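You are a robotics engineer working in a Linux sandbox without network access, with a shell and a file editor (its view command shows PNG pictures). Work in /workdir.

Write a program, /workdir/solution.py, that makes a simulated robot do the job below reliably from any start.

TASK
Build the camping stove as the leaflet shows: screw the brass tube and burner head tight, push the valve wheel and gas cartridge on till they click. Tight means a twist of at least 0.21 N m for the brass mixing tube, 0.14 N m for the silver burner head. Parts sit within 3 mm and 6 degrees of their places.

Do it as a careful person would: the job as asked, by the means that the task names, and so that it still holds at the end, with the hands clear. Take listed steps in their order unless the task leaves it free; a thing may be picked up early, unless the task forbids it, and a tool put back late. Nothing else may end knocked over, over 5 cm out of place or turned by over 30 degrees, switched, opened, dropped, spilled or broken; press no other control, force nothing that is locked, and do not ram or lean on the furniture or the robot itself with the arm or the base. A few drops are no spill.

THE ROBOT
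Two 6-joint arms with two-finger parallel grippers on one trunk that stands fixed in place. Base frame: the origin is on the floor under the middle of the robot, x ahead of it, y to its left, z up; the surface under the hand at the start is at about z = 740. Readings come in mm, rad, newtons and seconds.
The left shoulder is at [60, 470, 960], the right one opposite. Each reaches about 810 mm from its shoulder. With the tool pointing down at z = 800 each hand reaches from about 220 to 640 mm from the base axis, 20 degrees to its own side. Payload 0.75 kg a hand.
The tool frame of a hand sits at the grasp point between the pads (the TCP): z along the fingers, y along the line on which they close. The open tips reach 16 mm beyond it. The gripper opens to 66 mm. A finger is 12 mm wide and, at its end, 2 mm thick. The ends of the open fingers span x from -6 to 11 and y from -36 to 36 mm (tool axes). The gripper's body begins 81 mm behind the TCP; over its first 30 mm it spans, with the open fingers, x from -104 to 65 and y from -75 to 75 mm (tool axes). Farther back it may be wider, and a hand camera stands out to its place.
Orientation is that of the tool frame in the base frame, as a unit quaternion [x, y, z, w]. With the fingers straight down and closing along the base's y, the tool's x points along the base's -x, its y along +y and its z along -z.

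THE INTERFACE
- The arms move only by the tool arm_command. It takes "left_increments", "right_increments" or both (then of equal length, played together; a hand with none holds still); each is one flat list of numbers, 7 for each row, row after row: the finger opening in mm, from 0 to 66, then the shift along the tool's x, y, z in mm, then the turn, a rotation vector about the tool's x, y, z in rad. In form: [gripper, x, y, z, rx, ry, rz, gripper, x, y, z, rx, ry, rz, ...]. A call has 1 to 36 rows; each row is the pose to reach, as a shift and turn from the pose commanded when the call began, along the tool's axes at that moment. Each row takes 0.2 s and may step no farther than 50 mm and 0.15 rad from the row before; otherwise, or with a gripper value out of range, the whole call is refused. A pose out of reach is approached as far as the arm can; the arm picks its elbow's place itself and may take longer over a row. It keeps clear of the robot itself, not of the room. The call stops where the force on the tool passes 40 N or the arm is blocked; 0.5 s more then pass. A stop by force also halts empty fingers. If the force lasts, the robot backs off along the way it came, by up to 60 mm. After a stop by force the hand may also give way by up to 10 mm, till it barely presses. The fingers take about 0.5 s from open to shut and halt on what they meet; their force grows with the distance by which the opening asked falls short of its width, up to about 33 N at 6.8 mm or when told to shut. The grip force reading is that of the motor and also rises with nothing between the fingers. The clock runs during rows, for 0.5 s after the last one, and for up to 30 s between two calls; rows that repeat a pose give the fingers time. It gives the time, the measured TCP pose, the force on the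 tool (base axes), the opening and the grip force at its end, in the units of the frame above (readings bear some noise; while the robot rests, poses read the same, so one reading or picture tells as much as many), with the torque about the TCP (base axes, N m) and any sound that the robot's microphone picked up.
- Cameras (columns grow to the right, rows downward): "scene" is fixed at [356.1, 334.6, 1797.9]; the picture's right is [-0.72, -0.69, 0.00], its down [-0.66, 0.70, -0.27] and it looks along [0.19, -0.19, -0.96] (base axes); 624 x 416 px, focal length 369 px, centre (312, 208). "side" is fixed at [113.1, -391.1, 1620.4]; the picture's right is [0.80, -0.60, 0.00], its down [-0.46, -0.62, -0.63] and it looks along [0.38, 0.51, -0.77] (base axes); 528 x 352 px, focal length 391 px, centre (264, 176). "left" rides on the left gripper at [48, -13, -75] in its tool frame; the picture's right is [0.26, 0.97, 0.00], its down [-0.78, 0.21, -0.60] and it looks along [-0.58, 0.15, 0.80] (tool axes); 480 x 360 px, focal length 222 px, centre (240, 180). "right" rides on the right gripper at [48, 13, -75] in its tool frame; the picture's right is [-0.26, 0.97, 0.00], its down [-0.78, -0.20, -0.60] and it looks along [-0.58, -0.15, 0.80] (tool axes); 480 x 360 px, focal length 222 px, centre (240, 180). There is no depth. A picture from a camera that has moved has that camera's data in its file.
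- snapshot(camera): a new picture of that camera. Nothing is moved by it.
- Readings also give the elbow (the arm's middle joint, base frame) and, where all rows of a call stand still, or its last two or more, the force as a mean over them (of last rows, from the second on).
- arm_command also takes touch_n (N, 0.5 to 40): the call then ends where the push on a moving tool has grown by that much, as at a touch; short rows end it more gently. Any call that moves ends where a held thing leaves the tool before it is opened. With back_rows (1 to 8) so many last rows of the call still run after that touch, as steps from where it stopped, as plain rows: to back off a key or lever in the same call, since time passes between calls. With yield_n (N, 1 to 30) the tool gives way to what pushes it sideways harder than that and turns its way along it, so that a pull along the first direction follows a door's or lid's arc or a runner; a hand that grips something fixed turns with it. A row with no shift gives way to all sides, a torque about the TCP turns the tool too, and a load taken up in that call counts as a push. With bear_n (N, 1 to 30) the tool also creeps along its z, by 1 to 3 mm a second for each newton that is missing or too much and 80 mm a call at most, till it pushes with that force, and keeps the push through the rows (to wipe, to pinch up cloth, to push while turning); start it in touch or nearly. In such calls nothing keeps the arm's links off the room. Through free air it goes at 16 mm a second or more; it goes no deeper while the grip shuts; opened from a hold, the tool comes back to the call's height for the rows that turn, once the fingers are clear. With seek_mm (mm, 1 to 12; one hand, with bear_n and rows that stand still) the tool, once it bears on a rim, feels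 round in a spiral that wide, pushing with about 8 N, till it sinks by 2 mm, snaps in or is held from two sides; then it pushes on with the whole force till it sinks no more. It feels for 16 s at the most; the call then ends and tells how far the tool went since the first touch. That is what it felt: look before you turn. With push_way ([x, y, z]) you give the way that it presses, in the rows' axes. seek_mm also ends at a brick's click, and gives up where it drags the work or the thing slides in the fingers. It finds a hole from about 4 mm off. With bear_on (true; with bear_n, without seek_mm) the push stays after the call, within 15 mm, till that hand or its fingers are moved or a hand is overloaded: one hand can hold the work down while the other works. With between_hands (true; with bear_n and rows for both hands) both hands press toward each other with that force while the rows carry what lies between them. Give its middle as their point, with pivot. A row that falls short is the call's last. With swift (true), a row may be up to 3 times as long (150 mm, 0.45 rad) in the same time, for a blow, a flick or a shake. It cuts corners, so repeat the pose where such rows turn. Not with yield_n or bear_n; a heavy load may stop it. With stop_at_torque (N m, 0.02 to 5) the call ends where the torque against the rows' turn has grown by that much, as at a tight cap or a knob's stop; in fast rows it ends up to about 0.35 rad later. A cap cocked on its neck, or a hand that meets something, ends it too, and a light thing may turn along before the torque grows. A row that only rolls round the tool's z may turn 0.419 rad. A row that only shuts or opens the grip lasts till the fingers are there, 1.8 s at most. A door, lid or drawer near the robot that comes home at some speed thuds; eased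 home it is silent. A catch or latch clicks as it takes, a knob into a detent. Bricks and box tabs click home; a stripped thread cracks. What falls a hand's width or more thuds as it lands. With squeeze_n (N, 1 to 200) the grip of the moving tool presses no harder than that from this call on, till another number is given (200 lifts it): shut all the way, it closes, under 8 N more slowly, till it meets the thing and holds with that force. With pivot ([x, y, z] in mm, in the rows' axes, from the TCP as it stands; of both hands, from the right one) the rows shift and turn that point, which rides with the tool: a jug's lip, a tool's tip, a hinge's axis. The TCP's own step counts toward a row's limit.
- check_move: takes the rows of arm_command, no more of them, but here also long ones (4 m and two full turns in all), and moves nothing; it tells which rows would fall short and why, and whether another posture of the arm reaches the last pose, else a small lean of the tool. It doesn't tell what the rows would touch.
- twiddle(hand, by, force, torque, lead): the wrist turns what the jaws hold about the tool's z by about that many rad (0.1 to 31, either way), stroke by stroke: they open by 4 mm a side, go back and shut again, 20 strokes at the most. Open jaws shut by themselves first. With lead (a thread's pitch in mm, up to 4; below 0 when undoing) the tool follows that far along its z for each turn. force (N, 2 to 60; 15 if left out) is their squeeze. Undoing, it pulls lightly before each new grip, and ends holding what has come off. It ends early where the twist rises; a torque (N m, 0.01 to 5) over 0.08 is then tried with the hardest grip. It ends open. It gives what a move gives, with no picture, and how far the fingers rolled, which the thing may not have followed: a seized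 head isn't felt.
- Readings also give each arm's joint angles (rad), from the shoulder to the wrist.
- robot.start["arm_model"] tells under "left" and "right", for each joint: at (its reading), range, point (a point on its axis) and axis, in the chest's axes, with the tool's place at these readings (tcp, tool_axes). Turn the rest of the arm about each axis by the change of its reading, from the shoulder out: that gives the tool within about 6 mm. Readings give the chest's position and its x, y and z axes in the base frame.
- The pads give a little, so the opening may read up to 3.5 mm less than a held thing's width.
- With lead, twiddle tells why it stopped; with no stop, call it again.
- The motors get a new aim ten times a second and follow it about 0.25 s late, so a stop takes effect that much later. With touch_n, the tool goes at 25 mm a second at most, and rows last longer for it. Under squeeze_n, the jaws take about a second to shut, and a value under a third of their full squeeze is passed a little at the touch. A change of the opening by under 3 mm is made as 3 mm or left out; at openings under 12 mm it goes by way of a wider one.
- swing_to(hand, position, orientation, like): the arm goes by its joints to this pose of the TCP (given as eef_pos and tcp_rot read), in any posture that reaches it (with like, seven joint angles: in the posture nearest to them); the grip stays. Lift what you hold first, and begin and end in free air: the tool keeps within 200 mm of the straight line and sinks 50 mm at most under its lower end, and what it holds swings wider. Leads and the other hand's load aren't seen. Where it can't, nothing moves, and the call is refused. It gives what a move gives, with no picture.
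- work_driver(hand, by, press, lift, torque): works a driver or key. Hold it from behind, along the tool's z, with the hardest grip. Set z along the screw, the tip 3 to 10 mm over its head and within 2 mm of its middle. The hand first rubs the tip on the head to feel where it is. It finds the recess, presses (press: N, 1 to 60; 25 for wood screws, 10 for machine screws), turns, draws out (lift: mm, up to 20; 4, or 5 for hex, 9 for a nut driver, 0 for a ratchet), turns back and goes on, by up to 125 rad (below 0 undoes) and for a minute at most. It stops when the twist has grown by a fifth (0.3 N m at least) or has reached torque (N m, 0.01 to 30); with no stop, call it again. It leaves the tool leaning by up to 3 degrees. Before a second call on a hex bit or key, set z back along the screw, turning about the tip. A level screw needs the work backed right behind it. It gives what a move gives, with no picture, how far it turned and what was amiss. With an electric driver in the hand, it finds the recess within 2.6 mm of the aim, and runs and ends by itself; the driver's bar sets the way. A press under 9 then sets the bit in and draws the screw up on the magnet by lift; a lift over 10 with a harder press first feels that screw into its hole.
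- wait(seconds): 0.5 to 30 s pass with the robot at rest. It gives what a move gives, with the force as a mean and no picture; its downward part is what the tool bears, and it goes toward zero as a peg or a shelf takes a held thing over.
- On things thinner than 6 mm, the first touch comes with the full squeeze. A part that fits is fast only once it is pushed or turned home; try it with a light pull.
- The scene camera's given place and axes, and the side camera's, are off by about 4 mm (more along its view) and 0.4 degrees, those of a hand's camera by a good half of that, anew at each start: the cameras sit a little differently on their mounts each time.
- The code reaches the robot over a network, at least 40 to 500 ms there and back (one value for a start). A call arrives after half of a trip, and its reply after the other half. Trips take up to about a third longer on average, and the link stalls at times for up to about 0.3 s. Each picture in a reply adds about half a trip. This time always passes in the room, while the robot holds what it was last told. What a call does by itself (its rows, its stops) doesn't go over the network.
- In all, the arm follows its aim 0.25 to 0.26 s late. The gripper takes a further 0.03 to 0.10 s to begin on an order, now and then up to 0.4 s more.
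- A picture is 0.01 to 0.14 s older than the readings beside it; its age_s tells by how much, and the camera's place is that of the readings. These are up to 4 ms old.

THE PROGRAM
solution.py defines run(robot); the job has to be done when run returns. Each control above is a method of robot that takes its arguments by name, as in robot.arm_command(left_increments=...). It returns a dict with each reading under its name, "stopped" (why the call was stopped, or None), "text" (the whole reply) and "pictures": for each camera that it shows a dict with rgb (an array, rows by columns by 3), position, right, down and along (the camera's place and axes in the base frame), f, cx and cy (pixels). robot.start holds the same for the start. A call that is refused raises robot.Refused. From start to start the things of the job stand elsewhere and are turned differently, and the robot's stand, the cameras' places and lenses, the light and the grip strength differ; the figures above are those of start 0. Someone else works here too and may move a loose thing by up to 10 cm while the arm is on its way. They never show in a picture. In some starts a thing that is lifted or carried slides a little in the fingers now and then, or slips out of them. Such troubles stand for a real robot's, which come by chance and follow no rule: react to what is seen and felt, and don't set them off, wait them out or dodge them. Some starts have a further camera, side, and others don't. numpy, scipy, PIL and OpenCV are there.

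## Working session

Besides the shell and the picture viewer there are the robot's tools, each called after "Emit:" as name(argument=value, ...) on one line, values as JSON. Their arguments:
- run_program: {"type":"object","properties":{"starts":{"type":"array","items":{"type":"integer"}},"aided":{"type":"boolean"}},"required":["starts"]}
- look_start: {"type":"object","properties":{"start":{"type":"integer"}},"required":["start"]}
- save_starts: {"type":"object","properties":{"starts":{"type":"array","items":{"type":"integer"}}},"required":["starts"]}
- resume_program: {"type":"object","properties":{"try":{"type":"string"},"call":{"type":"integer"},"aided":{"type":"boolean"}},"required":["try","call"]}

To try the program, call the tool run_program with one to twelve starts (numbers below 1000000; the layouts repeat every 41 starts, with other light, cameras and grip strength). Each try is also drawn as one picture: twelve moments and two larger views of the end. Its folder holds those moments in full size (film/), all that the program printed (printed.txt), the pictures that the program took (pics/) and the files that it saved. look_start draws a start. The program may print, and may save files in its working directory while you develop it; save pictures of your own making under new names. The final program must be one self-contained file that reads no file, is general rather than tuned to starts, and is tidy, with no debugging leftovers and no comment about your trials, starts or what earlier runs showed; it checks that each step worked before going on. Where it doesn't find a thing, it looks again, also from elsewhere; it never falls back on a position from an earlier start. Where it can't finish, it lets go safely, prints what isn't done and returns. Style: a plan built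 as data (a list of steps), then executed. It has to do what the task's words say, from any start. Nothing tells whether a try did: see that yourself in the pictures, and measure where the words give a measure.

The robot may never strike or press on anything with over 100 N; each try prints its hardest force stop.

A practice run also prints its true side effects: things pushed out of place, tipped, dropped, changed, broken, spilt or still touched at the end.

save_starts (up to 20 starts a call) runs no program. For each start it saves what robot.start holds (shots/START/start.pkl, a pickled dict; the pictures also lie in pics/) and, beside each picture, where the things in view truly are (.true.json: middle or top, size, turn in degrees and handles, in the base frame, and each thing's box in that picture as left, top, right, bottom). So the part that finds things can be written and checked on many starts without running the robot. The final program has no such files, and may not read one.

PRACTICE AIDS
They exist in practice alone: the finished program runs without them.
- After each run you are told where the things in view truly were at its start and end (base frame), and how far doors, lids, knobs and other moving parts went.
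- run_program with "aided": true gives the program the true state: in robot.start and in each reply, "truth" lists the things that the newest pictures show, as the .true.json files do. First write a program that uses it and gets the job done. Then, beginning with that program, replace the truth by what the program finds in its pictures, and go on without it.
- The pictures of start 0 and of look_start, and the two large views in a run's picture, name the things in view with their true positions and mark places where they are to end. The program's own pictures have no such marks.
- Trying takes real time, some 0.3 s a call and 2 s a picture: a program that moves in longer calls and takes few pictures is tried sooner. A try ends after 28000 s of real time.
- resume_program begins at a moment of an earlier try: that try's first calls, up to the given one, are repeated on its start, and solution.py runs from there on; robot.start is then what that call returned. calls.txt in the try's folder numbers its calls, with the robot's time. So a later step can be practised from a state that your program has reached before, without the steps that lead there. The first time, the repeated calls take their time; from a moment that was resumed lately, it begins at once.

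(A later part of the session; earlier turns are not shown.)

```bash
cd /workdir && cat src/e_arm.py src/b_vis.py
```

```text
# ---------------------------------------------------------------- one arm
DOWN = pose(R=np.diag([-1.0, 1.0, -1.0]))


class Trouble(Exception):
    """Something went wrong that calls for another attempt."""


class Stopped(Trouble):
    """A move was cut short."""


class Arm:
    """An arm that learns how its readings err and how far its joints lag behind their commands.

    error holds the joints' offsets (6), their give under the arm's weight (2), the shift of the
    board (3), the camera's seat (6), and what is left in the present posture (6).
    """

    LASTING = np.r_[[0.015, 0.02, 0.02, 0.03, 0.035, 0.03], 0.002, 0.004, 8, 8, 6, 1.3, 1.0, 2.5, [0.003] * 3]
    PASSING = np.r_[[0.35] * 3, [0.002] * 3]
    BANDS = np.array([2.7, 14, 5.5, 2.5, 4.5, 3.5]) * 1e-3  # friction holds a joint within these
    SCATTER = np.array([1.1, 1.8, 2.3, 2.2, 3.2, 2.0]) * 1e-3  # and this is how evenly it lands
    STIFFNESS = np.array([70, 265, 227, 60, 105, 10.4])  # N m for each rad by which a joint is held back
    SAG = 0.0024  # rad for each N m of the arm's own weight
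    STRENGTH = 12.8  # the most that the shoulder lifts briskly (N m)

    def __init__(self, robot, side, sounds):
        self.robot, self.side, self.sounds, self.reply = robot, side, sounds, robot.start
        self.chain = Chain(robot.start, side)
        self.aim = self.q = self.read()
        self.mount = inv(self.chain.tool(self.q)) @ Picture(robot.start["pictures"][side]).given
        self.parking = self.chain.solve(shift(290, 490 * np.sign(self.chain.shoulder[1]), 1040) @ DOWN)
        self.board = np.eye(4)
        self.opening, self.squeeze = 66.0, 200
        self.held, self.least_gap, self.haste = None, 0.0, 1.0
        self.error = np.zeros(23)
        self.cov = np.diag(np.r_[self.LASTING, self.PASSING] ** 2)
        self.lag = np.c_[np.zeros(6), self.BANDS]
        self.lag_cov = np.array([np.diag([0.007, 0.25 * band]) ** 2 for band in self.BANDS])
        self.way = np.zeros(6)

    def reading(self, name):
        return np.array(self.reply[f"{self.side}_{name}"])

    @property
    def gap(self):
        return float(self.reading("finger_gap"))

    def read(self):
        """The joint angles, refined by the more finely given position."""
        q = self.reading("joint angles")[Chain.USED]
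        J, miss = self.chain.jacobian(q)[:3], self.reading("eef_pos") - self.chain.tool(q)[:3, 3]
        return q + J.T @ np.linalg.solve(J @ J.T + 1e4 * np.eye(3), miss)

    # Where the hand truly is, in the board's frame.
    def offsets(self, q, error):
        return error[:6] + np.r_[0, error[6:8] * self.chain.torques(q), 0, 0, 0]

    def tool(self, q=None, error=None):
        q, error = self.q if q is None else q, self.error if error is None else error
        T = self.chain.tool(q + self.offsets(q, error))
        return inv(self.board) @ shift(*error[8:11]) @ T @ nudge(error[17:])

    def seat(self, error=None):
        return self.mount @ nudge((self.error if error is None else error)[11:17])

    def camera(self, error=None):
        return self.tool(error=error) @ self.seat(error)

    def viewing(self, point, heading, tilt, distance, row):
        """The tool's pose in which the camera sees a point from that far, in that row of its picture."""
        R = rot(EZ * heading) @ rot(EY * -tilt) @ DOWN[:3, :3]
        return pose(point - R @ put(self.seat(), unit([0, (row - 180) / 222, 1]) * distance), R)

    def bearing(self, point):
        """The direction in which a point lies from the shoulder."""
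        x, y, _ = point - put(inv(self.board), self.chain.shoulder)
        return np.arctan2(y, x)

    def distance(self, point):
        """How far a point is from the shoulder."""
        return np.linalg.norm(put(self.board, point) - self.chain.shoulder)

    def solve(self, T, near=None):
        """The readings at which the tool has the pose T, or None where the arm can't take it."""
        goal = shift(*-self.error[8:11]) @ self.board @ T @ inv(nudge(self.error[17:]))
        if self.chain.stretch(goal) > 603:
            return None
        q = self.chain.solve(goal, near)
        q = q - self.offsets(q, self.error)
        inside = (q > self.chain.low + 0.04).all() and (q < self.chain.high - 0.04).all()
        return q if inside and abs(q[4]) > 0.12 else None

    def expect(self):
        """How the board, as the camera sees it, shifts with the errors."""
        here = self.camera()
        steps = 1e-5 * np.eye(23)
        return np.array([gap(inv(here), inv(self.camera(self.error + d))) for d in steps]).T / 1e-5

    def learn(self, fit, J):
        gain = self.cov @ J.T @ fit.stiffness
        self.error = self.error + gain @ fit.x
        self.cov = self.cov - gain @ (fit.prior - fit.cov) @ gain.T

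    def unsettle(self, distance):
        """Allows for the board having slid and turned by about so many mm."""
        self.cov[[0, 8, 9], [0, 8, 9]] += (distance * np.array([0.002, 1.2, 1.2])) ** 2

    # Moving.
    def give(self, q, force, point):
        """By how much the joints give way when a point of the tool exerts a force."""
        J, lever = self.chain.jacobian(q), self.chain.tool(q)[:3, :3] @ point
        return (J[:3].T @ force + J[3:].T @ np.cross(lever, force)) / 1000 / self.STIFFNESS

    def holding(self, q):
        """The command that would hold the arm and its load in a posture, if it had no friction."""
        aim = q + self.lag[:, 0] - self.SAG * np.r_[0, self.chain.torques(q), 0, 0, 0]
        if self.held:
            aim += self.give(q, WEIGHTS.get(self.held.shape, 0) * EZ, put(self.held.rest, self.held.shape.ball[0]))
        return aim

    def overload(self, q, shape):
        """By how much (N m) the shoulder is too weak to lift a part in a posture."""
        reach = np.linalg.norm(self.chain.tool(q)[:2, 3] - self.chain.shoulder[:2]) / 1000
        return max(0, self.chain.torques(q)[0] + WEIGHTS.get(shape, 0) * reach - self.STRENGTH)

    def begin(self):
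        """Goes to the parking posture, and has it commanded outright, so that all later steps count from it."""
        self.follow([self.parking])
        T = self.chain.tool(self.parking)
        with suppress(self.robot.Refused):
            self.note(self.robot.swing_to(hand=self.side, position=T[:3, 3].tolist(),
                                          orientation=Rotation.from_matrix(T[:3, :3]).as_quat().tolist(),
                                          like=np.insert(self.parking, 2, 0).tolist()))
            self.aim, self.lag[:, 0] = self.parking, 0

    def note(self, reply):
        """Takes in new readings."""
        self.reply, before = reply, self.q
        self.q = self.read()
        self.sounds += re.findall("snap|pop", str(reply.get("heard")))
        keep = np.r_[np.ones(17), np.full(6, np.exp(-np.abs(self.q - before).sum()))]
        self.error = self.error * keep
        self.cov = self.cov * np.outer(keep, keep) + np.diag((1 - keep ** 2) * np.r_[self.LASTING, self.PASSING] ** 2)

    def send(self, aims, **options):
        """Commands these joint angles, one row each."""
        for first in range(0, len(aims), 30):
            part, origin = aims[first:first + 30], self.chain.tool(self.aim)
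            rows = [float(v) for q in part for v in (self.opening, *gap(origin, self.chain.tool(q)))]
            try:
                self.note(self.robot.arm_command(**{f"{self.side}_increments": rows}, **options))
            except self.robot.Refused as refusal:
                raise Trouble(f"a move of the {self.side} hand was refused: {refusal}") from None
            self.aim = part[-1]
            stopped, short = self.reply["stopped"], "out of reach" in self.reply["text"]
            if stopped or short:
                self.aim = self.holding(self.q) + self.way * self.lag[:, 1] * (not stopped)
                self.haste = max(0.25, self.haste * (0.6 if "force" in str(stopped) else 1))
                self.way = np.zeros(6)
                self.lag_cov[:, 0, 0] += 0.005 ** 2
            if self.held and (self.gap < self.least_gap or "left the tool" in str(stopped)):
                thing, self.held = self.held, None
                thing.lose()
                raise Trouble(f"the {thing.name} slipped out of the {self.side} hand")
            if stopped or short:
                raise Stopped(f"the {self.side} hand was stopped: {stopped or 'out of reach'}")

    def follow(self, path, pace=1.0, free=True):
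        """Goes through these readings. Each joint's command leads by the lag that is expected."""
        path = np.array([self.q, *path])
        poses = [self.chain.tool(q) for q in path]
        steps = np.array([gap(A, B) for A, B in zip(poses, poses[1:])])
        reach = np.abs(np.diff(path, axis=0))
        cost = np.maximum(np.linalg.norm(steps[:, :3], axis=1) / 30, np.linalg.norm(steps[:, 3:], axis=1) / 0.11)
        cost = np.maximum(cost, np.maximum(reach[:, :3].sum(1) / 0.07, reach[:, 3:].sum(1) / 0.13))
        # In a stretched arm, friction reads as a great force, and more so at speed.
        limit = self.haste * np.clip([(602 - self.chain.stretch(T)) / 55 for T in poses[1:]], 0.25, 1)
        clock = np.r_[0, np.cumsum(cost / np.minimum(pace, limit))]
        ticks = [clock[-1]]
        for step in np.minimum(1, 0.2 * 1.6 ** np.minimum(np.arange(999), 9)):
            if ticks[0] - step <= 0:
                break
            ticks.insert(0, ticks[0] - step)
        aims, last, at, moved = [], self.aim, self.q, np.zeros(6, bool)
        aim = last.clip(*(self.holding(self.q) + side * np.abs(self.lag[:, 1]) for side in (-1, 1)))
        for t in ticks:
            q = np.array([np.interp(t, clock, column) for column in path.T])
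            go = np.abs(q - at) > 0.0008
            go |= moved & ((q - at) * self.way > 0)
            self.way = np.where(go, np.sign(q - at), self.way)
            aim = np.where(go, self.holding(q) + self.way * self.lag[:, 1], aim)
            aims += self.between(last, aim)
            last, at, moved = aim, np.where(go, q, at), moved | go
        travel = reach.sum(0)
        self.send(aims + [aim])
        if free and np.linalg.norm(self.reading("wrist_force")) < 20:
            miss = aim - self.holding(self.q) - self.way * self.lag[:, 1]
            for j in np.flatnonzero(moved):
                h, P = np.array([1, self.way[j]]), self.lag_cov[j]
                P += np.diag([0.002 ** 2 * min(travel.sum(), 2) + 0.0004 ** 2, (0.03 * self.BANDS[j]) ** 2])
                gain = P @ h / (h @ P @ h + (self.SCATTER[j] + 0.01 * min(travel[j], 0.1)) ** 2)
                self.lag[j] += gain * miss[j]
                P -= np.outer(gain, h @ P)

    def between(self, a, b):
        """Rows from a to b that are short enough."""
        step = gap(self.chain.tool(a), self.chain.tool(b))
        n = int(max(np.linalg.norm(step[:3]) / 47, np.linalg.norm(step[3:]) / 0.14)) + 1
        return [a + (b - a) * (k + 1) / n for k in range(n)]

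    def line(self, T, start=None):
        """The readings along a straight way of the tool to T, and whether the arm gets all the way."""
        q = self.q if start is None else start
        A = self.tool(q)
        step = gap(A, T)
        n = int(max(np.linalg.norm(step[:3]) / 8, np.linalg.norm(step[3:]) / 0.05)) + 1
        path = []
        for k in range(n):
            q = self.solve(A @ nudge(step * (k + 1) / n), q)
            if q is None:
                break
            path.append(q)
        return path, len(path) == n

    def glide(self, T, partly=False, **options):
        """Moves the tool straight to T, or, if partly will do, as far as it gets."""
        path, whole = self.line(T)
        if not (whole or partly):
            raise Trouble(f"the {self.side} hand can't reach that far")
        if path:
            self.follow(path, **options)

    def flex(self, shoulder, elbow, swing=0.0):
        """Turns the commands of these two joints evenly; the tool keeps its orientation, or swings inward."""
        frames = self.chain.frames(self.aim + [0, shoulder, elbow, 0, 0, 0])
        R = rot(frames[1][:3, 1] * swing) @ self.chain.tool(self.aim)[:3, :3]
        end = self.chain.solve(pose(frames[4][:3, 3] + self.chain.hand * R[:, 2], R), self.aim)
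        with suppress(Stopped):
            self.send(list(np.linspace(self.aim, end, int(max(abs(shoulder), abs(elbow), swing / 2) / 0.012) + 2)[1:]))
        NOTE("  flex", shoulder, elbow, swing, self.reading("wrist_force"), self.tool()[:3, 3], self.chain.stretch(self.chain.tool(self.q)), self.held.height, self.q[[1, 2, 4]])

    def haul(self):
        """Lifts a heavy load and draws it in, if the arm is stretched.

        Where the shoulder is too weak for it, the wrist swings it inward first. In a stretched arm the frictions of
        shoulder and elbow read as a force that stops it, unless they cancel: so the two always turn the same way.
        """
        for _ in range(20):
            height = self.held.height
            if self.chain.stretch(self.chain.tool(self.q)) < 545:
                break
            if self.overload(self.q, self.held.shape) and self.q[4] < 1.5:
                lead = self.holding(self.q)[1] - self.lag[1, 1] - self.aim[1]
                self.flex(lead, np.clip((height - 20) / 450, -0.04, 0), 0.09)
            else:
                rise = 0.04 + max(0, 110 - height) / 800
                self.flex(-rise, -rise / 2)
                if self.held.height > 60:
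                    self.flex(0.03, 0.015)
                    self.flex(0.01, min(0.25, (self.held.height - 40) / 320))

    def relax(self):
        """Commands the posture that the arm has come to, so that it no longer presses."""
        aim = self.holding(self.q)
        self.send(list(np.linspace(self.aim, aim, int(np.abs(aim - self.aim).max() / 0.03) + 2)[1:]))
        self.way = np.zeros(6)

    def bear(self, q, force, point, sliding=False):
        """Commands the joints so far beyond the posture q that a point of the tool exerts this force.

        The robot takes an arm that trails far for blocked, so the rest of a great force is put on only briefly.
        """
        give = self.give(q, force, point)
        lead = give + (10 * (q - self.q) if sliding else give).clip(-self.lag[:, 1], self.lag[:, 1])
        peak = self.holding(q) + lead
        trail = np.linalg.norm(gap(self.chain.tool(self.q), self.chain.tool(peak))[:3])
        aim = peak - lead * max(0, 1 - 66 / trail)
        rows = max(3, int(np.abs(aim - self.aim).max() / 0.015))
        self.send([*np.linspace(self.aim, aim, rows + 1)[1:], aim, aim])
        if trail > 66:
            peak = aim + (peak - aim) * min(1, 135 / (trail - 66))
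            self.send([peak, peak, peak, aim, aim], swift=True)

    def trim(self, goal, lead, slack):
        """The readings that best bring the frame lead (in the tool) to goal, and the present misfit.

        Each joint that moves adds its scatter, so only those are used that are worth it.
        """
        here = self.tool() @ lead
        miss = gap(here, goal) / slack
        J = np.array([gap(here, self.tool(self.q + d) @ lead) / slack for d in 1e-5 * np.eye(6)]).T / 1e-5
        noise = (J ** 2).sum(0) * self.SCATTER ** 2
        best = miss @ miss, np.zeros(6)
        for used in itertools.product((0, 1), repeat=6):
            A = J * used
            step = np.linalg.solve(A.T @ A + np.eye(6) / 0.05 ** 2, A.T @ miss)
            cost = ((miss - J @ step) ** 2).sum() + 0.6 * noise @ used
            best = min(best, (cost, step), key=lambda pair: pair[0])
        return self.q + best[1], miss @ miss

    def settle(self, goal, lead=np.eye(4), slack=(0.7, 0.7, 0.9), tries=4):
        """Corrects the posture till the frame lead is about within slack (mm, its own axes) of goal."""
        for _ in range(tries):
            q, misfit = self.trim(goal, lead, np.r_[slack, [0.015] * 3])
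            if misfit < 2 or np.abs(q - self.q).max() < 0.0008:
                break
            self.follow([q])
        if np.linalg.norm(gap(self.tool() @ lead, goal)[:3]) > 9:
            raise Trouble(f"the {self.side} hand doesn't get to where it should")

    def grip(self, opening, squeeze=200):
        """Opens or shuts the fingers; they press no harder than squeeze (N)."""
        self.opening = float(opening)
        self.send([self.aim] * 4, **({} if squeeze == self.squeeze else {"squeeze_n": squeeze}))
        self.squeeze = squeeze


# ---------------------------------------------------------------- pictures
class Picture:
    """A camera picture with the means to find edges in it. Camera axes: right, down, along."""

    def __init__(self, shot):
        self.rgb = np.asarray(shot["rgb"])[..., :3]
        self.f = float(shot["f"])
        self.centre = np.array([shot["cx"] - 0.5, shot["cy"] - 0.5])
        axes = np.array([shot["right"], shot["down"], shot["along"]], float).T
        self.given = pose(shot["position"], Rotation.from_matrix(axes).as_matrix())
        self.size = np.array(self.rgb.shape[1::-1])
        self.smooth = cv2.GaussianBlur(self.rgb.astype(np.float32), (0, 0), 0.6)
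        grey = self.rgb.mean(2).astype(np.float32)
        self.grain = float(np.median(np.abs(cv2.Laplacian(grey, cv2.CV_32F)))) / 3
        self._maps = {}

    def project(self, points):
        return self.centre + self.f * points[..., :2] / np.maximum(points[..., 2:], 1.0)

    def sample(self, pixels, image=None):
        pixels = pixels.astype(np.float32)
        image = self.smooth if image is None else image
        return cv2.remap(image, pixels[..., 0], pixels[..., 1], cv2.INTER_LINEAR,
                         borderMode=cv2.BORDER_REPLICATE)

    def faint(self, brightness):
        """The change per pixel that is half way to a clear edge."""
        return 1.0 + 0.7 * self.grain + 0.035 * brightness

    def edge_maps(self, blur):
        """Edge evidence for 8 directions of the edge's normal, spread over blur pixels."""
        if blur not in self._maps:
            gx, gy = (cv2.Sobel(self.smooth, cv2.CV_32F, dx, 1 - dx) / 8 for dx in (1, 0))
            xx, xy, yy = (gx * gx).mean(2), (gx * gy).mean(2), (gy * gy).mean(2)
            angle = 0.5 * np.arctan2(2 * xy, xx - yy)
            power = xx + yy
            power /= power + (1.5 * self.faint(self.smooth.mean(2))) ** 2
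            maps = []
            for k in range(8):
                m = (power * np.cos(angle - k * np.pi / 8) ** 8).astype(np.float32)
                m = cv2.GaussianBlur(m, (0, 0), blur) - cv2.GaussianBlur(m, (0, 0), 3 * blur + 3)
                maps.append(m)
            self._maps[blur] = np.array(maps)
        return self._maps[blur]

    def evidence(self, pixels, normals, blur):
        """The evidence for edges with these normals (edge, 2) at these pixels (edge, 2, trial)."""
        bins = np.rint(np.arctan2(normals[:, 1], normals[:, 0]) * 8 / np.pi).astype(int) % 8
        u, v = (np.rint(pixels[:, k]).astype(int).clip(0, self.size[k] - 1) for k in (0, 1))
        return self.edge_maps(blur)[bins[:, None], v, u]

    def edges_across(self, pixels, normals, reach):
        """Offsets and strengths (0 to 1) of the edges along each normal; strength 0 where none."""
        offsets = np.arange(-reach - 1, reach + 1.01, 0.5)
        tangents = normals[:, ::-1] * [1, -1]
        base = pixels[:, None] + offsets[:, None] * normals[:, None]
        profile = sum(self.sample(base + t * tangents[:, None]) for t in (-1.6, -0.8, 0, 0.8, 1.6)) / 5
        change = np.sqrt(((profile[:, 2:] - profile[:, :-2]) ** 2).mean(2))
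        a, b, c = change[:, :-2], change[:, 1:-1], change[:, 2:]
        peak = (b > a) & (b >= c)
        where = offsets[2:-2] + 0.25 * (c - a) / np.maximum(2 * b - a - c, 1e-6) * peak
        strength = b ** 2 / (b ** 2 + self.faint(profile[:, 2:-2].mean(2)) ** 2)
        nearby = cv2.dilate(b, np.ones((1, 11), np.uint8))
        return where, strength * peak * (b / np.maximum(nearby, 1e-6))


class Fit:
    """Fits a shape to the edges in a picture.

    The shape's pose in the camera is T @ nudge(x), where x is expected near zero with the
    covariance prior. screens lists what may hide it, as (shape, pose in the camera, margin).
    """

    def __init__(self, picture, shape, T, prior, screens=()):
        self.picture, self.shape, self.start, self.screens = picture, shape, T, screens
        self.prior = self.cov = prior
        self.stiffness = np.linalg.inv(prior)
        self.x = np.zeros(6)
        self.support, self.count = 0.0, 0

    @property
    def T(self):
        return self.start @ nudge(self.x)

    @property
    def surprise(self):
        """How many standard deviations the result lies from what was expected."""
        return np.sqrt(self.x @ self.stiffness @ self.x)

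    @property
    def merit(self):
        return self.support * (self.count > 20) - 0.005 * self.surprise

    def visible(self):
        """The edge points in view, with their tangents."""
        picture, T = self.picture, self.T
        eye = inv(T)[:3, 3]
        points, tangents = self.shape.outline(eye)
        local = put(T, points)
        pixels = picture.project(local)
        keep = (local[:, 2] > 25) & (pixels > 4).all(1) & (pixels < picture.size - 5).all(1)
        keep &= np.abs((tangents @ T[:3, :3].T * local).sum(1)) < 0.97 * np.linalg.norm(local, axis=1)
        # Far edges are thinned to about one point in two pixels.
        density = np.minimum(1, self.shape.step * picture.f / local[keep, 2] / 2)
        keep[keep] = np.diff(np.floor(np.r_[0, np.cumsum(density)])) > 0
        keep[keep] = ~self.shape.hides(eye, points[keep])
        for other, S, margin in self.screens:
            back = inv(S)
            keep[keep] = ~other.hides(back[:3, 3], put(back, local[keep]), margin)
        self.count = int(keep.sum())
        return points[keep], tangents[keep]

    def linear(self, points, tangents):
        """The points' pixels, the normals of their edges, and how the pixels move with x."""
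        project, T = self.picture.project, self.T
        pixels = project(put(T, points))
        along = project(put(T, points + 0.01 * tangents)) - pixels
        normals = along[:, ::-1] * [1, -1] / np.maximum(np.linalg.norm(along, axis=1)[:, None], 1e-9)
        slopes = [project(put(self.start @ nudge(self.x + d), points)) - pixels for d in 1e-5 * np.eye(6)]
        return pixels, normals, np.stack(slopes, -1) / 1e-5

    def search(self, tries=600, blurs=(10, 6, 3, 1.5)):
        """Random search over the prior, from coarse to fine, for the most edge evidence."""
        rng = np.random.default_rng(1)
        scatter = self.prior
        for blur in blurs:
            pixels, normals, slopes = self.linear(*self.visible())
            if self.count < 8:
                break
            if np.median(np.einsum("nij,jk,nik->n", slopes, self.prior, slopes)) < (0.7 * blur) ** 2:
                continue
            pick = rng.permutation(len(pixels))[:300]
            origin = self.x
            for _ in range(4):
                trial = rng.multivariate_normal(self.x, scatter, tries, method="eigh")
                trial[0] = self.x
                at = pixels[pick, :, None] + slopes[pick] @ (trial - origin).T
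                score = self.picture.evidence(at, normals[pick], blur).sum(0) * blur / 2
                score -= 0.02 * np.einsum("ni,ij,nj->n", trial, self.stiffness, trial)
                best = trial[np.argsort(-score)[:tries // 16]]
                self.x = best[0]
                away = best - self.x
                scatter = 0.8 * away.T @ away / len(best) + 0.2 * scatter
            scatter = scatter + 0.01 * self.prior
        return self

    def refine(self, widths=(2, 1.4, 1, 0.7, 0.7)):
        """Robust least squares on the nearest edges, in ever narrower bands."""
        for n, width in enumerate(widths):
            if n % 2 == 0:
                seen = self.visible()
            if self.count < 8:
                self.x, self.cov, self.support = np.zeros(6), self.prior, 0.0
                break
            pixels, normals, slopes = self.linear(*seen)
            where, strength = self.picture.edges_across(pixels, normals, np.ceil(2.5 * width + 1))
            J, step = np.einsum("ni,nij->nj", normals, slopes), np.zeros(6)
            for _ in range(4):
                like = (strength * np.exp(-0.5 * ((where - (J @ step)[:, None]) / width) ** 2)) ** 2
                total = like.sum(1) + 1e-9
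                share = total / (total + 0.1)
                weight = share * 0.3 / width ** 2
                self.cov = np.linalg.inv(self.stiffness + J.T @ (weight[:, None] * J))
                step = self.cov @ (J.T @ (weight * (like * where).sum(1) / total) - self.stiffness @ self.x)
            self.x = self.x + step
            self.support = share.mean()
        return self
```

```bash
cd /workdir && cat dv.py t63.py src/x_dev.py mk.sh mkfinal.py; cat sweep.sh
```

```text
"""offline helpers, second generation"""
import json, pickle, glob, sys, time
for f in sorted(glob.glob('/workdir/src/[a-k]_*.py')): exec(open(f).read())
_s=open('/workdir/dev.py').read(); exec(_s[_s.index('def loadpic'):_s.index('def fitpix')])
_s=open('/workdir/ba.py').read(); exec(_s[_s.index('MOUNT='):])
np.set_printoptions(precision=2,suppress=True,linewidth=170)
def TRACE(*a): pass
def rundir(run): return sorted(glob.glob(f'/workdir/runs/{run}*'))[-1]
def recs(run,tags=None):
    out=[]
    for i,r in enumerate(pickle.load(open(rundir(run)+'/log.pkl','rb'))):
        if tags is None or any(r['tag'].startswith(t) for t in tags):
            h,w=r['rgb'].shape[:2]
            p=Picture(dict(rgb=r['rgb'],f=r['f'],cx=w/2,cy=h/2,right=EX,down=EY,along=EZ,position=(0,0,0))); p.__dict__.update({k:v for k,v in r.items() if k not in('rgb','f')}); p.i=i; out.append(p)
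    return out
def hands(p): return [(finger_shape(round(p.gap)),inv(p.cam)@p.tool,2.5)]
def label(im,t): cv2.putText(im,t,(3,12),0,.45,(255,0,255),1); return im
def showfits(ps,cols=4,s=400,crop='auto',out='/workdir/v/a.png',skip=('look',),gamma=.7):
    ims=[]
    for p in ps:
        sets=[(f[2],COL[i%5]) for i,f in enumerate(p.fits) if f[0] not in skip and len(f[2])]
        ims.append(label(draw(p,sets,s,crop if sets else None,gamma=gamma),f'{p.i} {p.tag} '+' '.join(f'{f[3]:.2f}' for f in p.fits)))
    tile(ims,cols,out)
def load_ck(run,name):
    ids={k:v for k,v in globals().items() if isinstance(v,(Shape,type))}; ids['ROBOT']=None
    class U(pickle.Unpickler):
        def persistent_load(s,k): return ids[k]
    return U(open(f'{rundir(run)}/ck_{name}.pkl','rb')).load()[0]
def NOTE(*a): pass
SHAPES=lambda n:{'tab':TABLE,'lea':LEAFLET,'boa':BOARD,'bod':BODY,'car':CARTRIDGE,'dis':DISH,'tub':TUBE,'hea':HEAD,'whe':WHEEL,'pet':PETAL,'pot':POT_ARM}[n[:3]]
def scr(p,without):
    back=inv(p.cam)
    s=[(finger_shape(round(p.gap)),back@p.tool,1.5),(hand_shape(round(p.ogap)),back@p.otool,1.5)]
    return s+[(SHAPES(n),back@T,-0.15) for n,T in p.things.items() if n not in without and n not in('table','leaflet')]
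def refit(p,name,T,cov):
    a,b=(Fit(p,SHAPES(name),inv(p.cam)@T,cov,scr(p,[name])) for _ in range(2))
    return max(a.search().refine(),b.search(blurs=[1.5]).refine(),key=lambda f:f.merit)
def inhand(rest,slide,swing): return carried(spread(slide,0.2,slide,0.3,swing,0.3),pose(-PADS)@rest)
exec(open('dv.py').read())
for p in recs(sys.argv[1]):
    if p.side and int(sys.argv[2])<=p.i<=int(sys.argv[3]):
        l=[f for f in p.fits if f[0]=='look']
        print(p.i,p.side[0],p.tag,round(p.t),'look',[(len(f[2]),round(f[3],2)) for f in l],'body',gap(np.eye(4),p.things['body'])*[1,1,1,57,57,57],'err',p.error[8:11],p.error[:3]*1e3)


import pickle, time, traceback, builtins
_NF=[]
def say(*a):
    if not _NF: _NF.append(open('notes.txt','w'))
    builtins.print(*a,file=_NF[0],flush=True)
LOG=[]; VERB=[1]; TAG=['']; BENCH=[None]; CLOCK=dict(calls=0.,pics=0.)
np.set_printoptions(precision=2,suppress=True,linewidth=170)
def TRACE(tag,arm,fit):
    say(f'  {arm.side[0] if arm else "-"} {tag} n{fit.count} sup{fit.support:.2f} z{fit.surprise:.1f}',np.r_[fit.x[:3],fit.x[3:]/DEG] if tag!='look' else (lambda g:np.r_[g[:3],g[3:]/DEG])(gap(inv(fit.start),inv(fit.T))),f'#{len(LOG)-hasattr(fit.picture,"rec")}')
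    p=fit.picture; B=BENCH[0]
    if not hasattr(p,'rec'):
        p.rec=dict(rgb=p.rgb,f=p.f,fits=[],tag=TAG[0],given=p.given,t=now(),side=None); LOG.append(p.rec)
    if arm: p.rec.update(side=arm.side,q=arm.q,gap=arm.gap,cam=arm.camera(),tool=arm.tool(),otool=B.other(arm).tool(),ogap=B.other(arm).gap,things={n:t.T for n,t in B.things.items()},error=arm.error)
    p.rec['fits'].append((tag,fit.T,fit.linear(*fit.visible())[0].astype(np.float32) if fit.count>0 else np.zeros((0,2)),fit.support))
def now(): return max(x.reply["time_s"] for x in BENCH[0].arms)
def NOTE(*a):
    if a[0]=='STEP': TAG[0]=a[1]; checkpoint(WORKER[0],a[1].replace(' ',''))
    say(f'[{now():.0f}]',*[np.round(x,2) if isinstance(x,float) else x for x in a])
def PEEK(W,arm,what):
    if TAG[0]!='cartridge': return
    B=W.bench; p=B.picture(arm.side); t=B.things['cartridge']; b=B.things['body']; seat=Seat(b,*PLAN[-1].seat)
    f=B.fit(arm,p,t,cov=spread(2,3,2,3,2,.01)); g=B.fit(arm,p,b,cov=spread(1,1,2,2,1,1)); TRACE('peek',arm,f); TRACE('peekbody',arm,g)
    NOTE('peek',what,'can',gap(seat.T,arm.camera()@f.T)[:5]*[1,1,1,57,57],'body',gap(np.eye(4),arm.camera()@g.T)*[1,1,1,57,57,57],'gap',arm.gap,arm.reading('gripper_force'),'tool',arm.tool()[:3,3])
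class Counted:
    def __init__(s,r): s._r=r; s.n=0; s.start=r.start; s.Refused=r.Refused
    def __getattr__(s,k):
        f=getattr(s._r,k)
        def g(*a,**kw):
            t=time.monotonic(); out=f(*a,**kw); s.n+=1; CLOCK['pics' if k=='snapshot' else 'calls']+=time.monotonic()-t
            o=[l for l in out.get('text','').split('\n') if not l.startswith(('left_','right_','chest','time')) and 'joints allow' not in l and 'stops so far' not in l and l.strip()] if k!='snapshot' else []
            if o: say(f'  !! call {s.n} {k} t={out.get("time_s")}',o)
            return out
        return g
def _ids(): return {k:v for k,v in globals().items() if isinstance(v,(Shape,type))}
DONE=set(); WORKER=[None]
def checkpoint(W,name):
    while name in DONE: name+='+'
    DONE.add(name); ids={id(v):k for k,v in _ids().items()}; ids[id(W.robot)]='ROBOT'
    class P(pickle.Pickler):
        def persistent_id(s,o): return ids.get(id(o))
    P(open(f'ck_{name}.pkl','wb')).dump((W,W.robot.n)); say('CHECKPOINT',name,'call',W.robot.n)
def resume(robot,run,name):
    import glob
    ids=_ids(); ids['ROBOT']=robot
    class U(pickle.Unpickler):
        def persistent_load(s,k): return ids[k]
    W,n=U(open(glob.glob(f'/workdir/runs/{run}*/ck_{name}.pkl')[0],'rb')).load(); robot.n=n; BENCH[0]=W.bench; WORKER[0]=W
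    return W
_init=Carrier.__init__
def _i(s,r): _init(s,r); BENCH[0]=s.bench; WORKER[0]=s
Carrier.__init__=_i
SENT=[]; _send=Arm.send
def _s(s,aims,**k):
    try: _send(s,aims,**k)
    finally: SENT.append(dict(tag=TAG[0],side=s.side,q=s.q,aim=aims[-1],F=s.reading('wrist_force'),M=s.reading('moment'),held=s.held and s.held.name,stop=s.reply['stopped'],t=s.reply['time_s'],hold=s.holding(s.q),band=s.lag[:,1].copy()))
Arm.send=_s
final_run=run
def run(robot):
    R=Counted(robot); t0=time.monotonic()
    try: main(R)
    except Exception as e: say(traceback.format_exc()); print('CRASH',repr(e)[:200])
    pickle.dump(LOG,open('log.pkl','wb')); pickle.dump(SENT,open('sent.pkl','wb'))
    say('real',time.monotonic()-t0,'cpu',time.process_time(),CLOCK,'calls',R.n,'pics',len(LOG))
#!/bin/bash
cd /workdir; cat src/a_geom.py src/b_vis.py src/c_kin.py src/d_things.py src/e_arm.py src/f_bench.py $(ls src/[g-k]_*.py 2>/dev/null) src/x_dev.py src/$1.py > solution.py; python -c "exec(open('solution.py').read())"
"""builds the tidy solution.py: no dev hooks"""
import glob,re,sys
head='''"""Builds the camping stove as its leaflet shows.

The parts are found by fitting their edges to the cameras' pictures. The same pictures teach each arm how its
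readings err. PLAN, near the end, lists the leaflet's steps; run carries them out and checks each of them.
"""
'''
s=head+''.join(open(f).read() for f in sorted(glob.glob('/workdir/src/[a-k]_*.py')))
s=''.join(l for l in s.splitlines(True) if not re.match(r'\s*(NOTE|TRACE|PEEK)\(',l))
assert not re.search(r'NOTE|TRACE|PEEK|pickle|open\(',s)
compile(s,'solution.py','exec')
open(sys.argv[1] if len(sys.argv)>1 else '/workdir/solution.py','w').write(s)
#!/bin/bash
# mock over many layouts with the dev build in v/dev.py
export OMP_NUM_THREADS=1
one(){ d=/workdir/v/s$1; mkdir -p $d; cd $d; ln -sf ../../shots .; cp ../dev.py solution.py; python ../../mock.py $1 > out.txt 2>&1; echo "$1: $(grep -v "doesn't click" out.txt | sort | uniq -c | tr -s ' ' | tr '\n' '|' | cut -c1-330)"; }
export -f one
printf '%s\n' "$@" | xargs -P2 -I{} bash -c 'one {}'
```

```bash
cd /workdir && OMP_NUM_THREADS=1 python t63.py 056_start824 25 70; cat t66.py | head -40; cat src/h_find.py | sed -n 1,207p
```

```text
37 l  312 look [(78, np.float64(0.78))] body [0. 0. 0. 0. 0. 0.] err [ 4.83  2.47 -2.87] [-13.97  -3.76   4.95]
40 r  350 look [(254, np.float64(0.77))] body [0. 0. 0. 0. 0. 0.] err [10.06 -1.62  0.51] [13.56  7.59  4.2 ]
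43 r  394 look [(265, np.float64(0.78))] body [0. 0. 0. 0. 0. 0.] err [10.8  -2.22 -0.6 ] [13.4  5.6  3.4]
46 r dish 446 look [(43, np.float64(0.82))] body [0. 0. 0. 0. 0. 0.] err [12.3  -3.29 -0.91] [16.04  4.86 -0.22]
47 r dish 463 look [(49, np.float64(0.88))] body [0. 0. 0. 0. 0. 0.] err [12.63 -3.5  -0.65] [16.68  4.28 -3.08]
48 r dish 466 look [(47, np.float64(0.89))] body [0. 0. 0. 0. 0. 0.] err [12.58 -3.52 -0.69] [16.63  4.09 -3.68]
49 r dish 468 look [(47, np.float64(0.88))] body [0. 0. 0. 0. 0. 0.] err [12.54 -3.54 -0.72] [16.58  3.97 -3.95]
50 r dish 479 look [(31, np.float64(0.81))] body [0. 0. 0. 0. 0. 0.] err [12.54 -3.54 -0.72] [16.58  3.97 -3.95]
51 l dish 510 look [(40, np.float64(0.75))] body [0. 0. 0. 0. 0. 0.] err [ 4.83  2.47 -2.87] [-13.97  -3.76   4.95]
52 l dish 514 look [(33, np.float64(0.71))] body [0. 0. 0. 0. 0. 0.] err [ 4.83  2.47 -2.87] [-13.97  -3.76   4.95]
53 l dish 517 look [(29, np.float64(0.6))] body [0. 0. 0. 0. 0. 0.] err [ 4.83  2.47 -2.87] [-13.97  -3.76   4.95]
54 l dish 538 look [(9, np.float64(0.85))] body [0. 0. 0. 0. 0. 0.] err [ 4.83  2.47 -2.87] [-13.97  -3.76   4.95]
55 l dish 547 look [(19, np.float64(0.55))] body [ 0.95  1.43 -1.13  0.34  0.04  0.86] err [ 4.83  2.47 -2.87] [-13.97  -3.76   4.95]
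56 l dish 566 look [(18, np.float64(0.58))] body [ 1.1   1.66 -0.94  0.29  0.07  0.84] err [ 4.83  2.47 -2.87] [-13.97  -3.76   4.95]
57 l dish 588 look [(15, np.float64(0.73))] body [ 1.31  1.85 -0.98  0.3   0.1   0.83] err [ 4.83  2.47 -2.87] [-13.97  -3.76   4.95]
58 l dish 611 look [(17, np.float64(0.64))] body [ 1.56  5.22  0.97  0.9   0.64 -0.14] err [ 4.83  2.47 -2.87] [-13.97  -3.76   4.95]
59 l dish 634 look [(99, np.float64(0.5))] body [ 0.1   7.47  0.53 -0.05  0.27  0.2 ] err [ 4.83  2.47 -2.87] [-13.97  -3.76   4.95]
62 l tube 658 look [(48, np.float64(0.74))] body [ 0.1   7.47  0.53 -0.05  0.27  0.2 ] err [ 4.98  2.84 -2.73] [-13.33  -2.7    4.45]
63 l tube 664 look [(23, np.float64(0.74))] body [ 0.1   7.47  0.53 -0.05  0.27  0.2 ] err [ 4.98  2.84 -2.73] [-13.33  -2.7    4.45]
64 l tube 667 look [(16, np.float64(0.87))] body [ 0.1   7.47  0.53 -0.05  0.27  0.2 ] err [ 4.98  2.84 -2.73] [-13.33  -2.7    4.45]
65 l tube 670 look [(15, np.float64(0.88))] body [ 0.1   7.47  0.53 -0.05  0.27  0.2 ] err [ 4.98  2.84 -2.73] [-13.33  -2.7    4.45]
66 l tube 684 look [(78, np.float64(0.72))] body [ 0.2   7.64 -0.39  0.05  0.28  0.17] err [ 5.14  3.52 -2.86] [-12.3   -3.07   4.48]
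67 l tube 690 look [(63, np.float64(0.77))] body [ 0.11  7.7  -0.17  0.01  0.23  0.19] err [ 5.14  3.39 -3.02] [-12.41  -3.2    4.26]
68 l tube 732 look [(154, np.float64(0.43))] body [-0.24  8.61 -0.29  0.05  0.25  0.31] err [ 5.14  3.39 -3.02] [-12.41  -3.2    4.26]
69 l tube 769 look [(142, np.float64(0.43))] body [-1.23  9.5  -0.14  0.17  0.08 -0.07] err [ 5.14  3.39 -3.02] [-12.41  -3.2    4.26]
70 l tube 802 look [(139, np.float64(0.45))] body [-0.98 10.09 -0.1   0.28  0.06 -0.08] err [ 5.14  3.39 -3.02] [-12.41  -3.2    4.26]
exec(open('dv.py').read())
out=[]
for run in sys.argv[2:]:
    for p in recs(run,('pet','pot')):
        for f in p.fits:
            if f[0]==p.tag and p.gap<5:
                T=p.things[p.tag]; rest=inv(p.tool)@T
                base=inhand(rest,.55,.8)+spread(.1,.3,.1,.3,.1,.3)
                a=refit(p,p.tag,T,base); b=refit(p,p.tag,T,base+inhand(rest,5,3))
                out.append((run,p.i,p.tag,a.count,f[3],a.support,b.support,b.x[0],b.x[2],b.x[4]/DEG)); break
pickle.dump(out,open(sys.argv[1],'wb'))


# ---------------------------------------------------------------- finding things
STOVE = Shape(2.5).add(BOARD).add(BODY)
TONES = np.array([[1 / 3, 2, 0], [1 / 3, -2, -2], [1 / 3, 0, 2]], np.float32)  # brightness, redness, blueness

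# How a part shows from afar: the radius of its core and of a ring of bare board round it, its height,
# and by how much the core's tones differ from the ring's, on a log scale: when dull, and when it glints.
LOOKS = {
    DISH: (50, 76, 8, (-1.05, 0.25, 0.24), (-0.5, 0.25, 0.24)),
    TUBE: (10, 23, 10, (-0.4, 0.68, -1.25), (0.25, 0.2, -0.15)),
    HEAD: (15, 28, 10, (0.25, 0.24, 0.14), (0.6, 0.24, 0.14)),
    WHEEL: (9, 20, 12, (-0.55, 0.22, 0.2), (0.15, 0.22, 0.2)),
    CARTRIDGE: (26, 70, 50, (0, -0.5, 0.85), (0.1, -0.3, 0.5)),
    PETAL: (16, 42, 2, (-0.1, 0.6, -1.0), (0.3, 0.3, -0.3)),
    POT_ARM: (6, 24, 2, (0.2, 0.2, 0.14), (0.6, 0.2, 0.14)),
}


def lattice(x, y, z, step):
    """Points that fill the given spans of x and y, at one height."""
    grid = np.mgrid[x[0]:x[1] + step / 2:step, y[0]:y[1] + step / 2:step, z:z + 1]
    return grid[..., 0].transpose(1, 2, 0).astype(float)


def scan(picture, camera, shape, turns, spots):
    """Tries a shape on each spot in each turn; gives the best pose of each turn, the best of all first."""
    back, spots, found = inv(camera), spots.reshape(-1, 3), []
    for S in turns:
        fit = Fit(picture, shape, back @ pose(spots.mean(0)) @ S, np.eye(6))
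        points, tangents = (values[::1 + fit.count // 400] for values in fit.visible())
        if len(points):
            pixels = picture.project(put(back, put(S, points) + spots[:, None]))
            score = picture.evidence(pixels.transpose(1, 2, 0), fit.linear(points, tangents)[1], 1.5).mean(0)
            found.append((score.max(), pose(spots[score.argmax()]) @ S))
    return [T for _, T in sorted(found, key=lambda pair: -pair[0])]


def mistaken(fit, shape):
    """Whether another of the small round parts fits the picture better than this one, at about the same spot."""
    small = TUBE, HEAD, WHEEL
    rivals = (Fit(fit.picture, other, fit.T, spread(5, 5, 0.3, 0.5, 0.5, 0.01), fit.screens).search().refine()
              for other in small if other is not shape)
    return shape in small and any(rival.count > 30 and rival.support > fit.support + 0.05 for rival in rivals)


class Finder:
    """Finds the board and the loose parts: roughly with the fixed cameras, exactly with a hand's."""

    def __init__(self, bench):
        self.bench, self.robot = bench, bench.robot
        self.fixed = [name for name in ("scene", "side") if name in self.robot.start["pictures"]]
        self.cameras = {}

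    def arms(self, picture):
        """The arms, roughly, in the axes of a picture's camera."""
        shape, cube = Shape(), 50 * np.array(list(itertools.product((-1, 1), repeat=3)))
        for arm in self.bench.arms:
            frames = [inv(picture.given) @ F for F in arm.chain.frames(arm.q)]
            shape.add(hand_shape(66, 10), frames[6])
            for a, b in ((0, 2), (2, 4)):
                shape.block(frames[a][:3, 3] + cube, frames[b][:3, 3] + cube)
        return shape

    def fit_board(self, picture, T, doubt):
        """The camera's pose in the board's frame, from a guess of the board's pose in the camera; or None."""
        fit = Fit(picture, STOVE, T, doubt, [(self.arms(picture), np.eye(4), 5)]).search().refine()
        TRACE("board", None, fit)
        return inv(fit.T) if fit.support > 0.42 and fit.count > 150 else None

    def find_board(self):
        """Looks for the board with one camera after another."""
        turns = [turn(EZ, yaw * DEG) for yaw in range(-20, 21, 2)]
        for name in self.fixed * 2 + ["left", "right"]:
            picture = self.bench.picture(name) if name in self.fixed else Picture(self.robot.start["pictures"][name])
            T = scan(picture, picture.given, STOVE, turns, lattice((300, 700), (-200, 400), 755, 8))[0]
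            camera = self.fit_board(picture, inv(picture.given) @ T, spread(6, 6, 6, 0.5, 0.5, 1.2))
            if camera is not None:
                return self.bench.shift_board(picture.given @ inv(camera))
        raise Trouble("the board with the stove isn't to be seen")

    def overview(self, name, slid=3.0):
        """A fixed camera's picture and its pose in the board's frame; the board may have slid by some mm."""
        picture = self.bench.picture(name)
        if name in self.cameras:
            T, doubt = inv(self.cameras[name]), spread(slid, slid, 0.3, 0.03, 0.03, 0.15 * slid)
        else:
            T, doubt = inv(picture.given) @ self.bench.left.board, spread(9, 9, 8, 0.6, 0.6, 0.8)
        camera = self.fit_board(picture, T, doubt)
        self.cameras[name] = inv(T) if camera is None else camera
        return picture, self.cameras[name]

    def blobs(self, picture, camera, thing):
        """The spots on and round the board that look like a part, each as (score, point)."""
        core, outer, height, dull, glinting = LOOKS[thing.shape]
        grid = lattice((-230 - outer, 230 + outer), (-570 - outer, 450 + outer), height, 2)
        pixels = picture.project(put(inv(camera), grid))
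        image = np.log(picture.sample(pixels) + 8) @ TONES
        disc = cv2.getStructuringElement(cv2.MORPH_ELLIPSE, (core // 2 * 2 + 1,) * 2).astype(np.float32)
        middle, soft = cv2.filter2D(image, -1, disc / disc.sum()), cv2.GaussianBlur(image, (0, 0), 1)
        contrasts = [middle - np.roll(soft, step, (0, 1)) for step in np.rint(ring(outer / 2, 16)[:, :2]).astype(int)]
        score = 0
        for tones, odds in zip(np.linspace(dull, glinting, 4, dtype=np.float32), (1, 0.9, 0.8, 0.7)):
            slack = np.float32([0.25, 0.05, 0.05]) + 0.25 * np.abs(tones)
            likeness = [np.exp(-0.5 * (((contrast - tones) / slack) ** 2).sum(2)) for contrast in contrasts]
            score = np.maximum(score, odds * np.mean(likeness, 0))
        score = cv2.GaussianBlur(score * ((pixels > 0) & (pixels < picture.size)).all(2), (0, 0), 1 + core / 8)
        peaks = (score == cv2.dilate(score, np.ones((15, 15), np.uint8))) & (score > 0.12)
        peaks &= (np.abs(grid[..., :2] + [0, 60]) <= [230, 510]).all(2)
        points = grid[peaks]
        hidden = self.arms(picture).hides(np.zeros(3), put(inv(camera), points), 5)
        for other in self.bench.things.values():
            if other is not thing and not other.lost and other.shape is not TABLE and other.bearer is None:
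                back = inv(other.T)
                shape = RACKS if other.shape is BOARD else other.shape
                hidden |= shape.hides(put(back, camera[:3, 3]), put(back, points), 3)
        return list(zip(score[peaks][~hidden], points[~hidden] * [1, 1, 0]))

    def spots(self, thing, views):
        """Where a part seems to lie by some pictures, the likeliest spot first."""
        blobs, spots = [blob for view in views for blob in self.blobs(*view, thing)], []
        votes = [(sum(score for score, other in blobs if np.linalg.norm(other - point) < 15) + own, point)
                 for own, point in blobs]
        for _, point in sorted(votes, key=lambda vote: -vote[0]):
            if all(np.linalg.norm(point - other) > 20 for other in spots):
                spots.append(point)
        NOTE("spots", thing.name, *[np.r_[p[:2], v] for v, p in sorted(votes, key=lambda vote: -vote[0])[:4]])
        return spots

    def survey(self):
        """Sees with the fixed cameras where the loose round parts lie; gives the views."""
        for arm in self.bench.arms:
            self.bench.park(arm)
        views, dish = [self.overview(name) for name in self.fixed], self.bench.things["dish"]
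        for thing in self.bench.things.values():
            if thing.shape in (DISH, TUBE, HEAD, WHEEL) and thing.bearer is None:
                spots = self.spots(thing, views)
                covered = thing is not dish and np.linalg.norm(thing.spot - dish.spot) < 60
                moved = not covered and all(np.linalg.norm(spot - thing.spot) > 25 for spot in spots)
                if spots and (thing.lost or moved):
                    thing.lay(None, spread(4, 4, 0.3, 0.2, 0.2, 1), pose(spots[0]))
        return views

    def close_look(self, point, distance):
        """Looks down at a point, in plain sight, with a free hand's camera; gives the arm and the picture."""
        bench = self.bench
        arms = sorted((arm for arm in bench.arms if not arm.held), key=lambda arm: arm.distance(point))
        others = [(thing.shape, inv(thing.T)) for thing in bench.things.values()
                  if thing.shape not in (TABLE, BOARD) and np.linalg.norm(thing.spot - point) > 20]
        for farther, arm, tilt, heading in itertools.product(
                (0, 40, 80, 130), arms, (-0.4, -0.2, 0, 0.2, 0.4, 0.7), (0, 0.5, -0.5, 1, -1)):
            q = bench.viewpoint(arm, point, arm.bearing(point) + heading, tilt, distance + farther, row=120)
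            if q is None or not arm.chain.easy(q):
                continue
            eye = (arm.tool(q) @ arm.seat())[:3, 3]
            if not any(shape.hides(put(back, eye), put(back, [point + 8 * EZ]))[0] for shape, back in others):
                bench.park(bench.other(arm))
                arm.opening = 66.0
                bench.travel(arm, q)
                return arm, bench.look(arm)
        return None, None

    def inspect(self, thing, spot, again=True):
        """Looks from close by whether a part lies about at a spot, and notes its pose if it does."""
        bench, sort, size = self.bench, SORTS[thing.shape], thing.shape.ball[1]
        before = [] if thing.lost else [thing.T]
        thing.lay(None, thing.cov, pose(spot) @ sort.rests[0])
        arm, picture = self.close_look(spot, 150 + 1.2 * size)
        if arm is None:
            return False
        reach = 14 + 0.55 * size
        fit, edge = None, max(abs(spot[0]) - 165, abs(spot[1] + 60) - 440) > -35
        # At the board's edge, a part may hang over it, or lie on the table; the dish may lie propped up.
        for height, tilt in [(0, 0)] + [(0, 8), (-15, 0)] * int(edge) + [(10, 12)] * (thing.shape is DISH):
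            spots = spot + lattice((-reach, reach), (-reach, reach), height, 2 + size // 40)
            doubt = spread(1 + tilt / 4, 1 + tilt / 4, 0.2 + 0.05 * tilt ** 2, tilt, tilt, 3)
            best = max((bench.fit(arm, picture, thing, T, sort.doubt + carried(doubt, pose(R=T[:3, :3])))
                        for T in scan(picture, arm.camera(), thing.shape, sort.rests, spots)[:4] + before),
                       key=lambda fit: fit.merit, default=None)
            TRACE(thing.name, arm, best) if best else None
            if best and best.count > 30 and best.support > (fit.support + 0.07 if fit else 0.42):
                fit = best
        if fit is None or mistaken(fit, thing.shape):
            return False
        thing.lay(None, fit.cov, arm.camera() @ fit.T)
        # What was off the middle of the view is looked at once more.
        return not again or np.linalg.norm(thing.spot - spot) < 25 or self.inspect(thing, thing.spot, False)

    def guesses(self, thing):
        """Spots at which to look for a part: by the fixed cameras, then by the hands' cameras."""
        last = [thing.spot] if thing.T[2, 3] > -100 else []
        self.survey()
        yield from [thing.spot] * int(thing.T[2, 3] > -100)
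        yield from self.spots(thing, self.survey())[:3] + last
        for y, x in itertools.product((-150, -400, 100, 300), (-70, 50)):
            arm, picture = self.close_look(np.array([x, y, 0.0]), 330)
            if arm:
                yield from self.spots(thing, [(picture, arm.camera())])[:2]

    def locate(self, thing):
        """Finds a loose part."""
        for spot in self.guesses(thing):
            if self.inspect(thing, spot):
                return
        thing.lay(None, FIRM, shift(z=-500))
        thing.lost = True
        raise Trouble(f"the {thing.name} isn't to be found")
```

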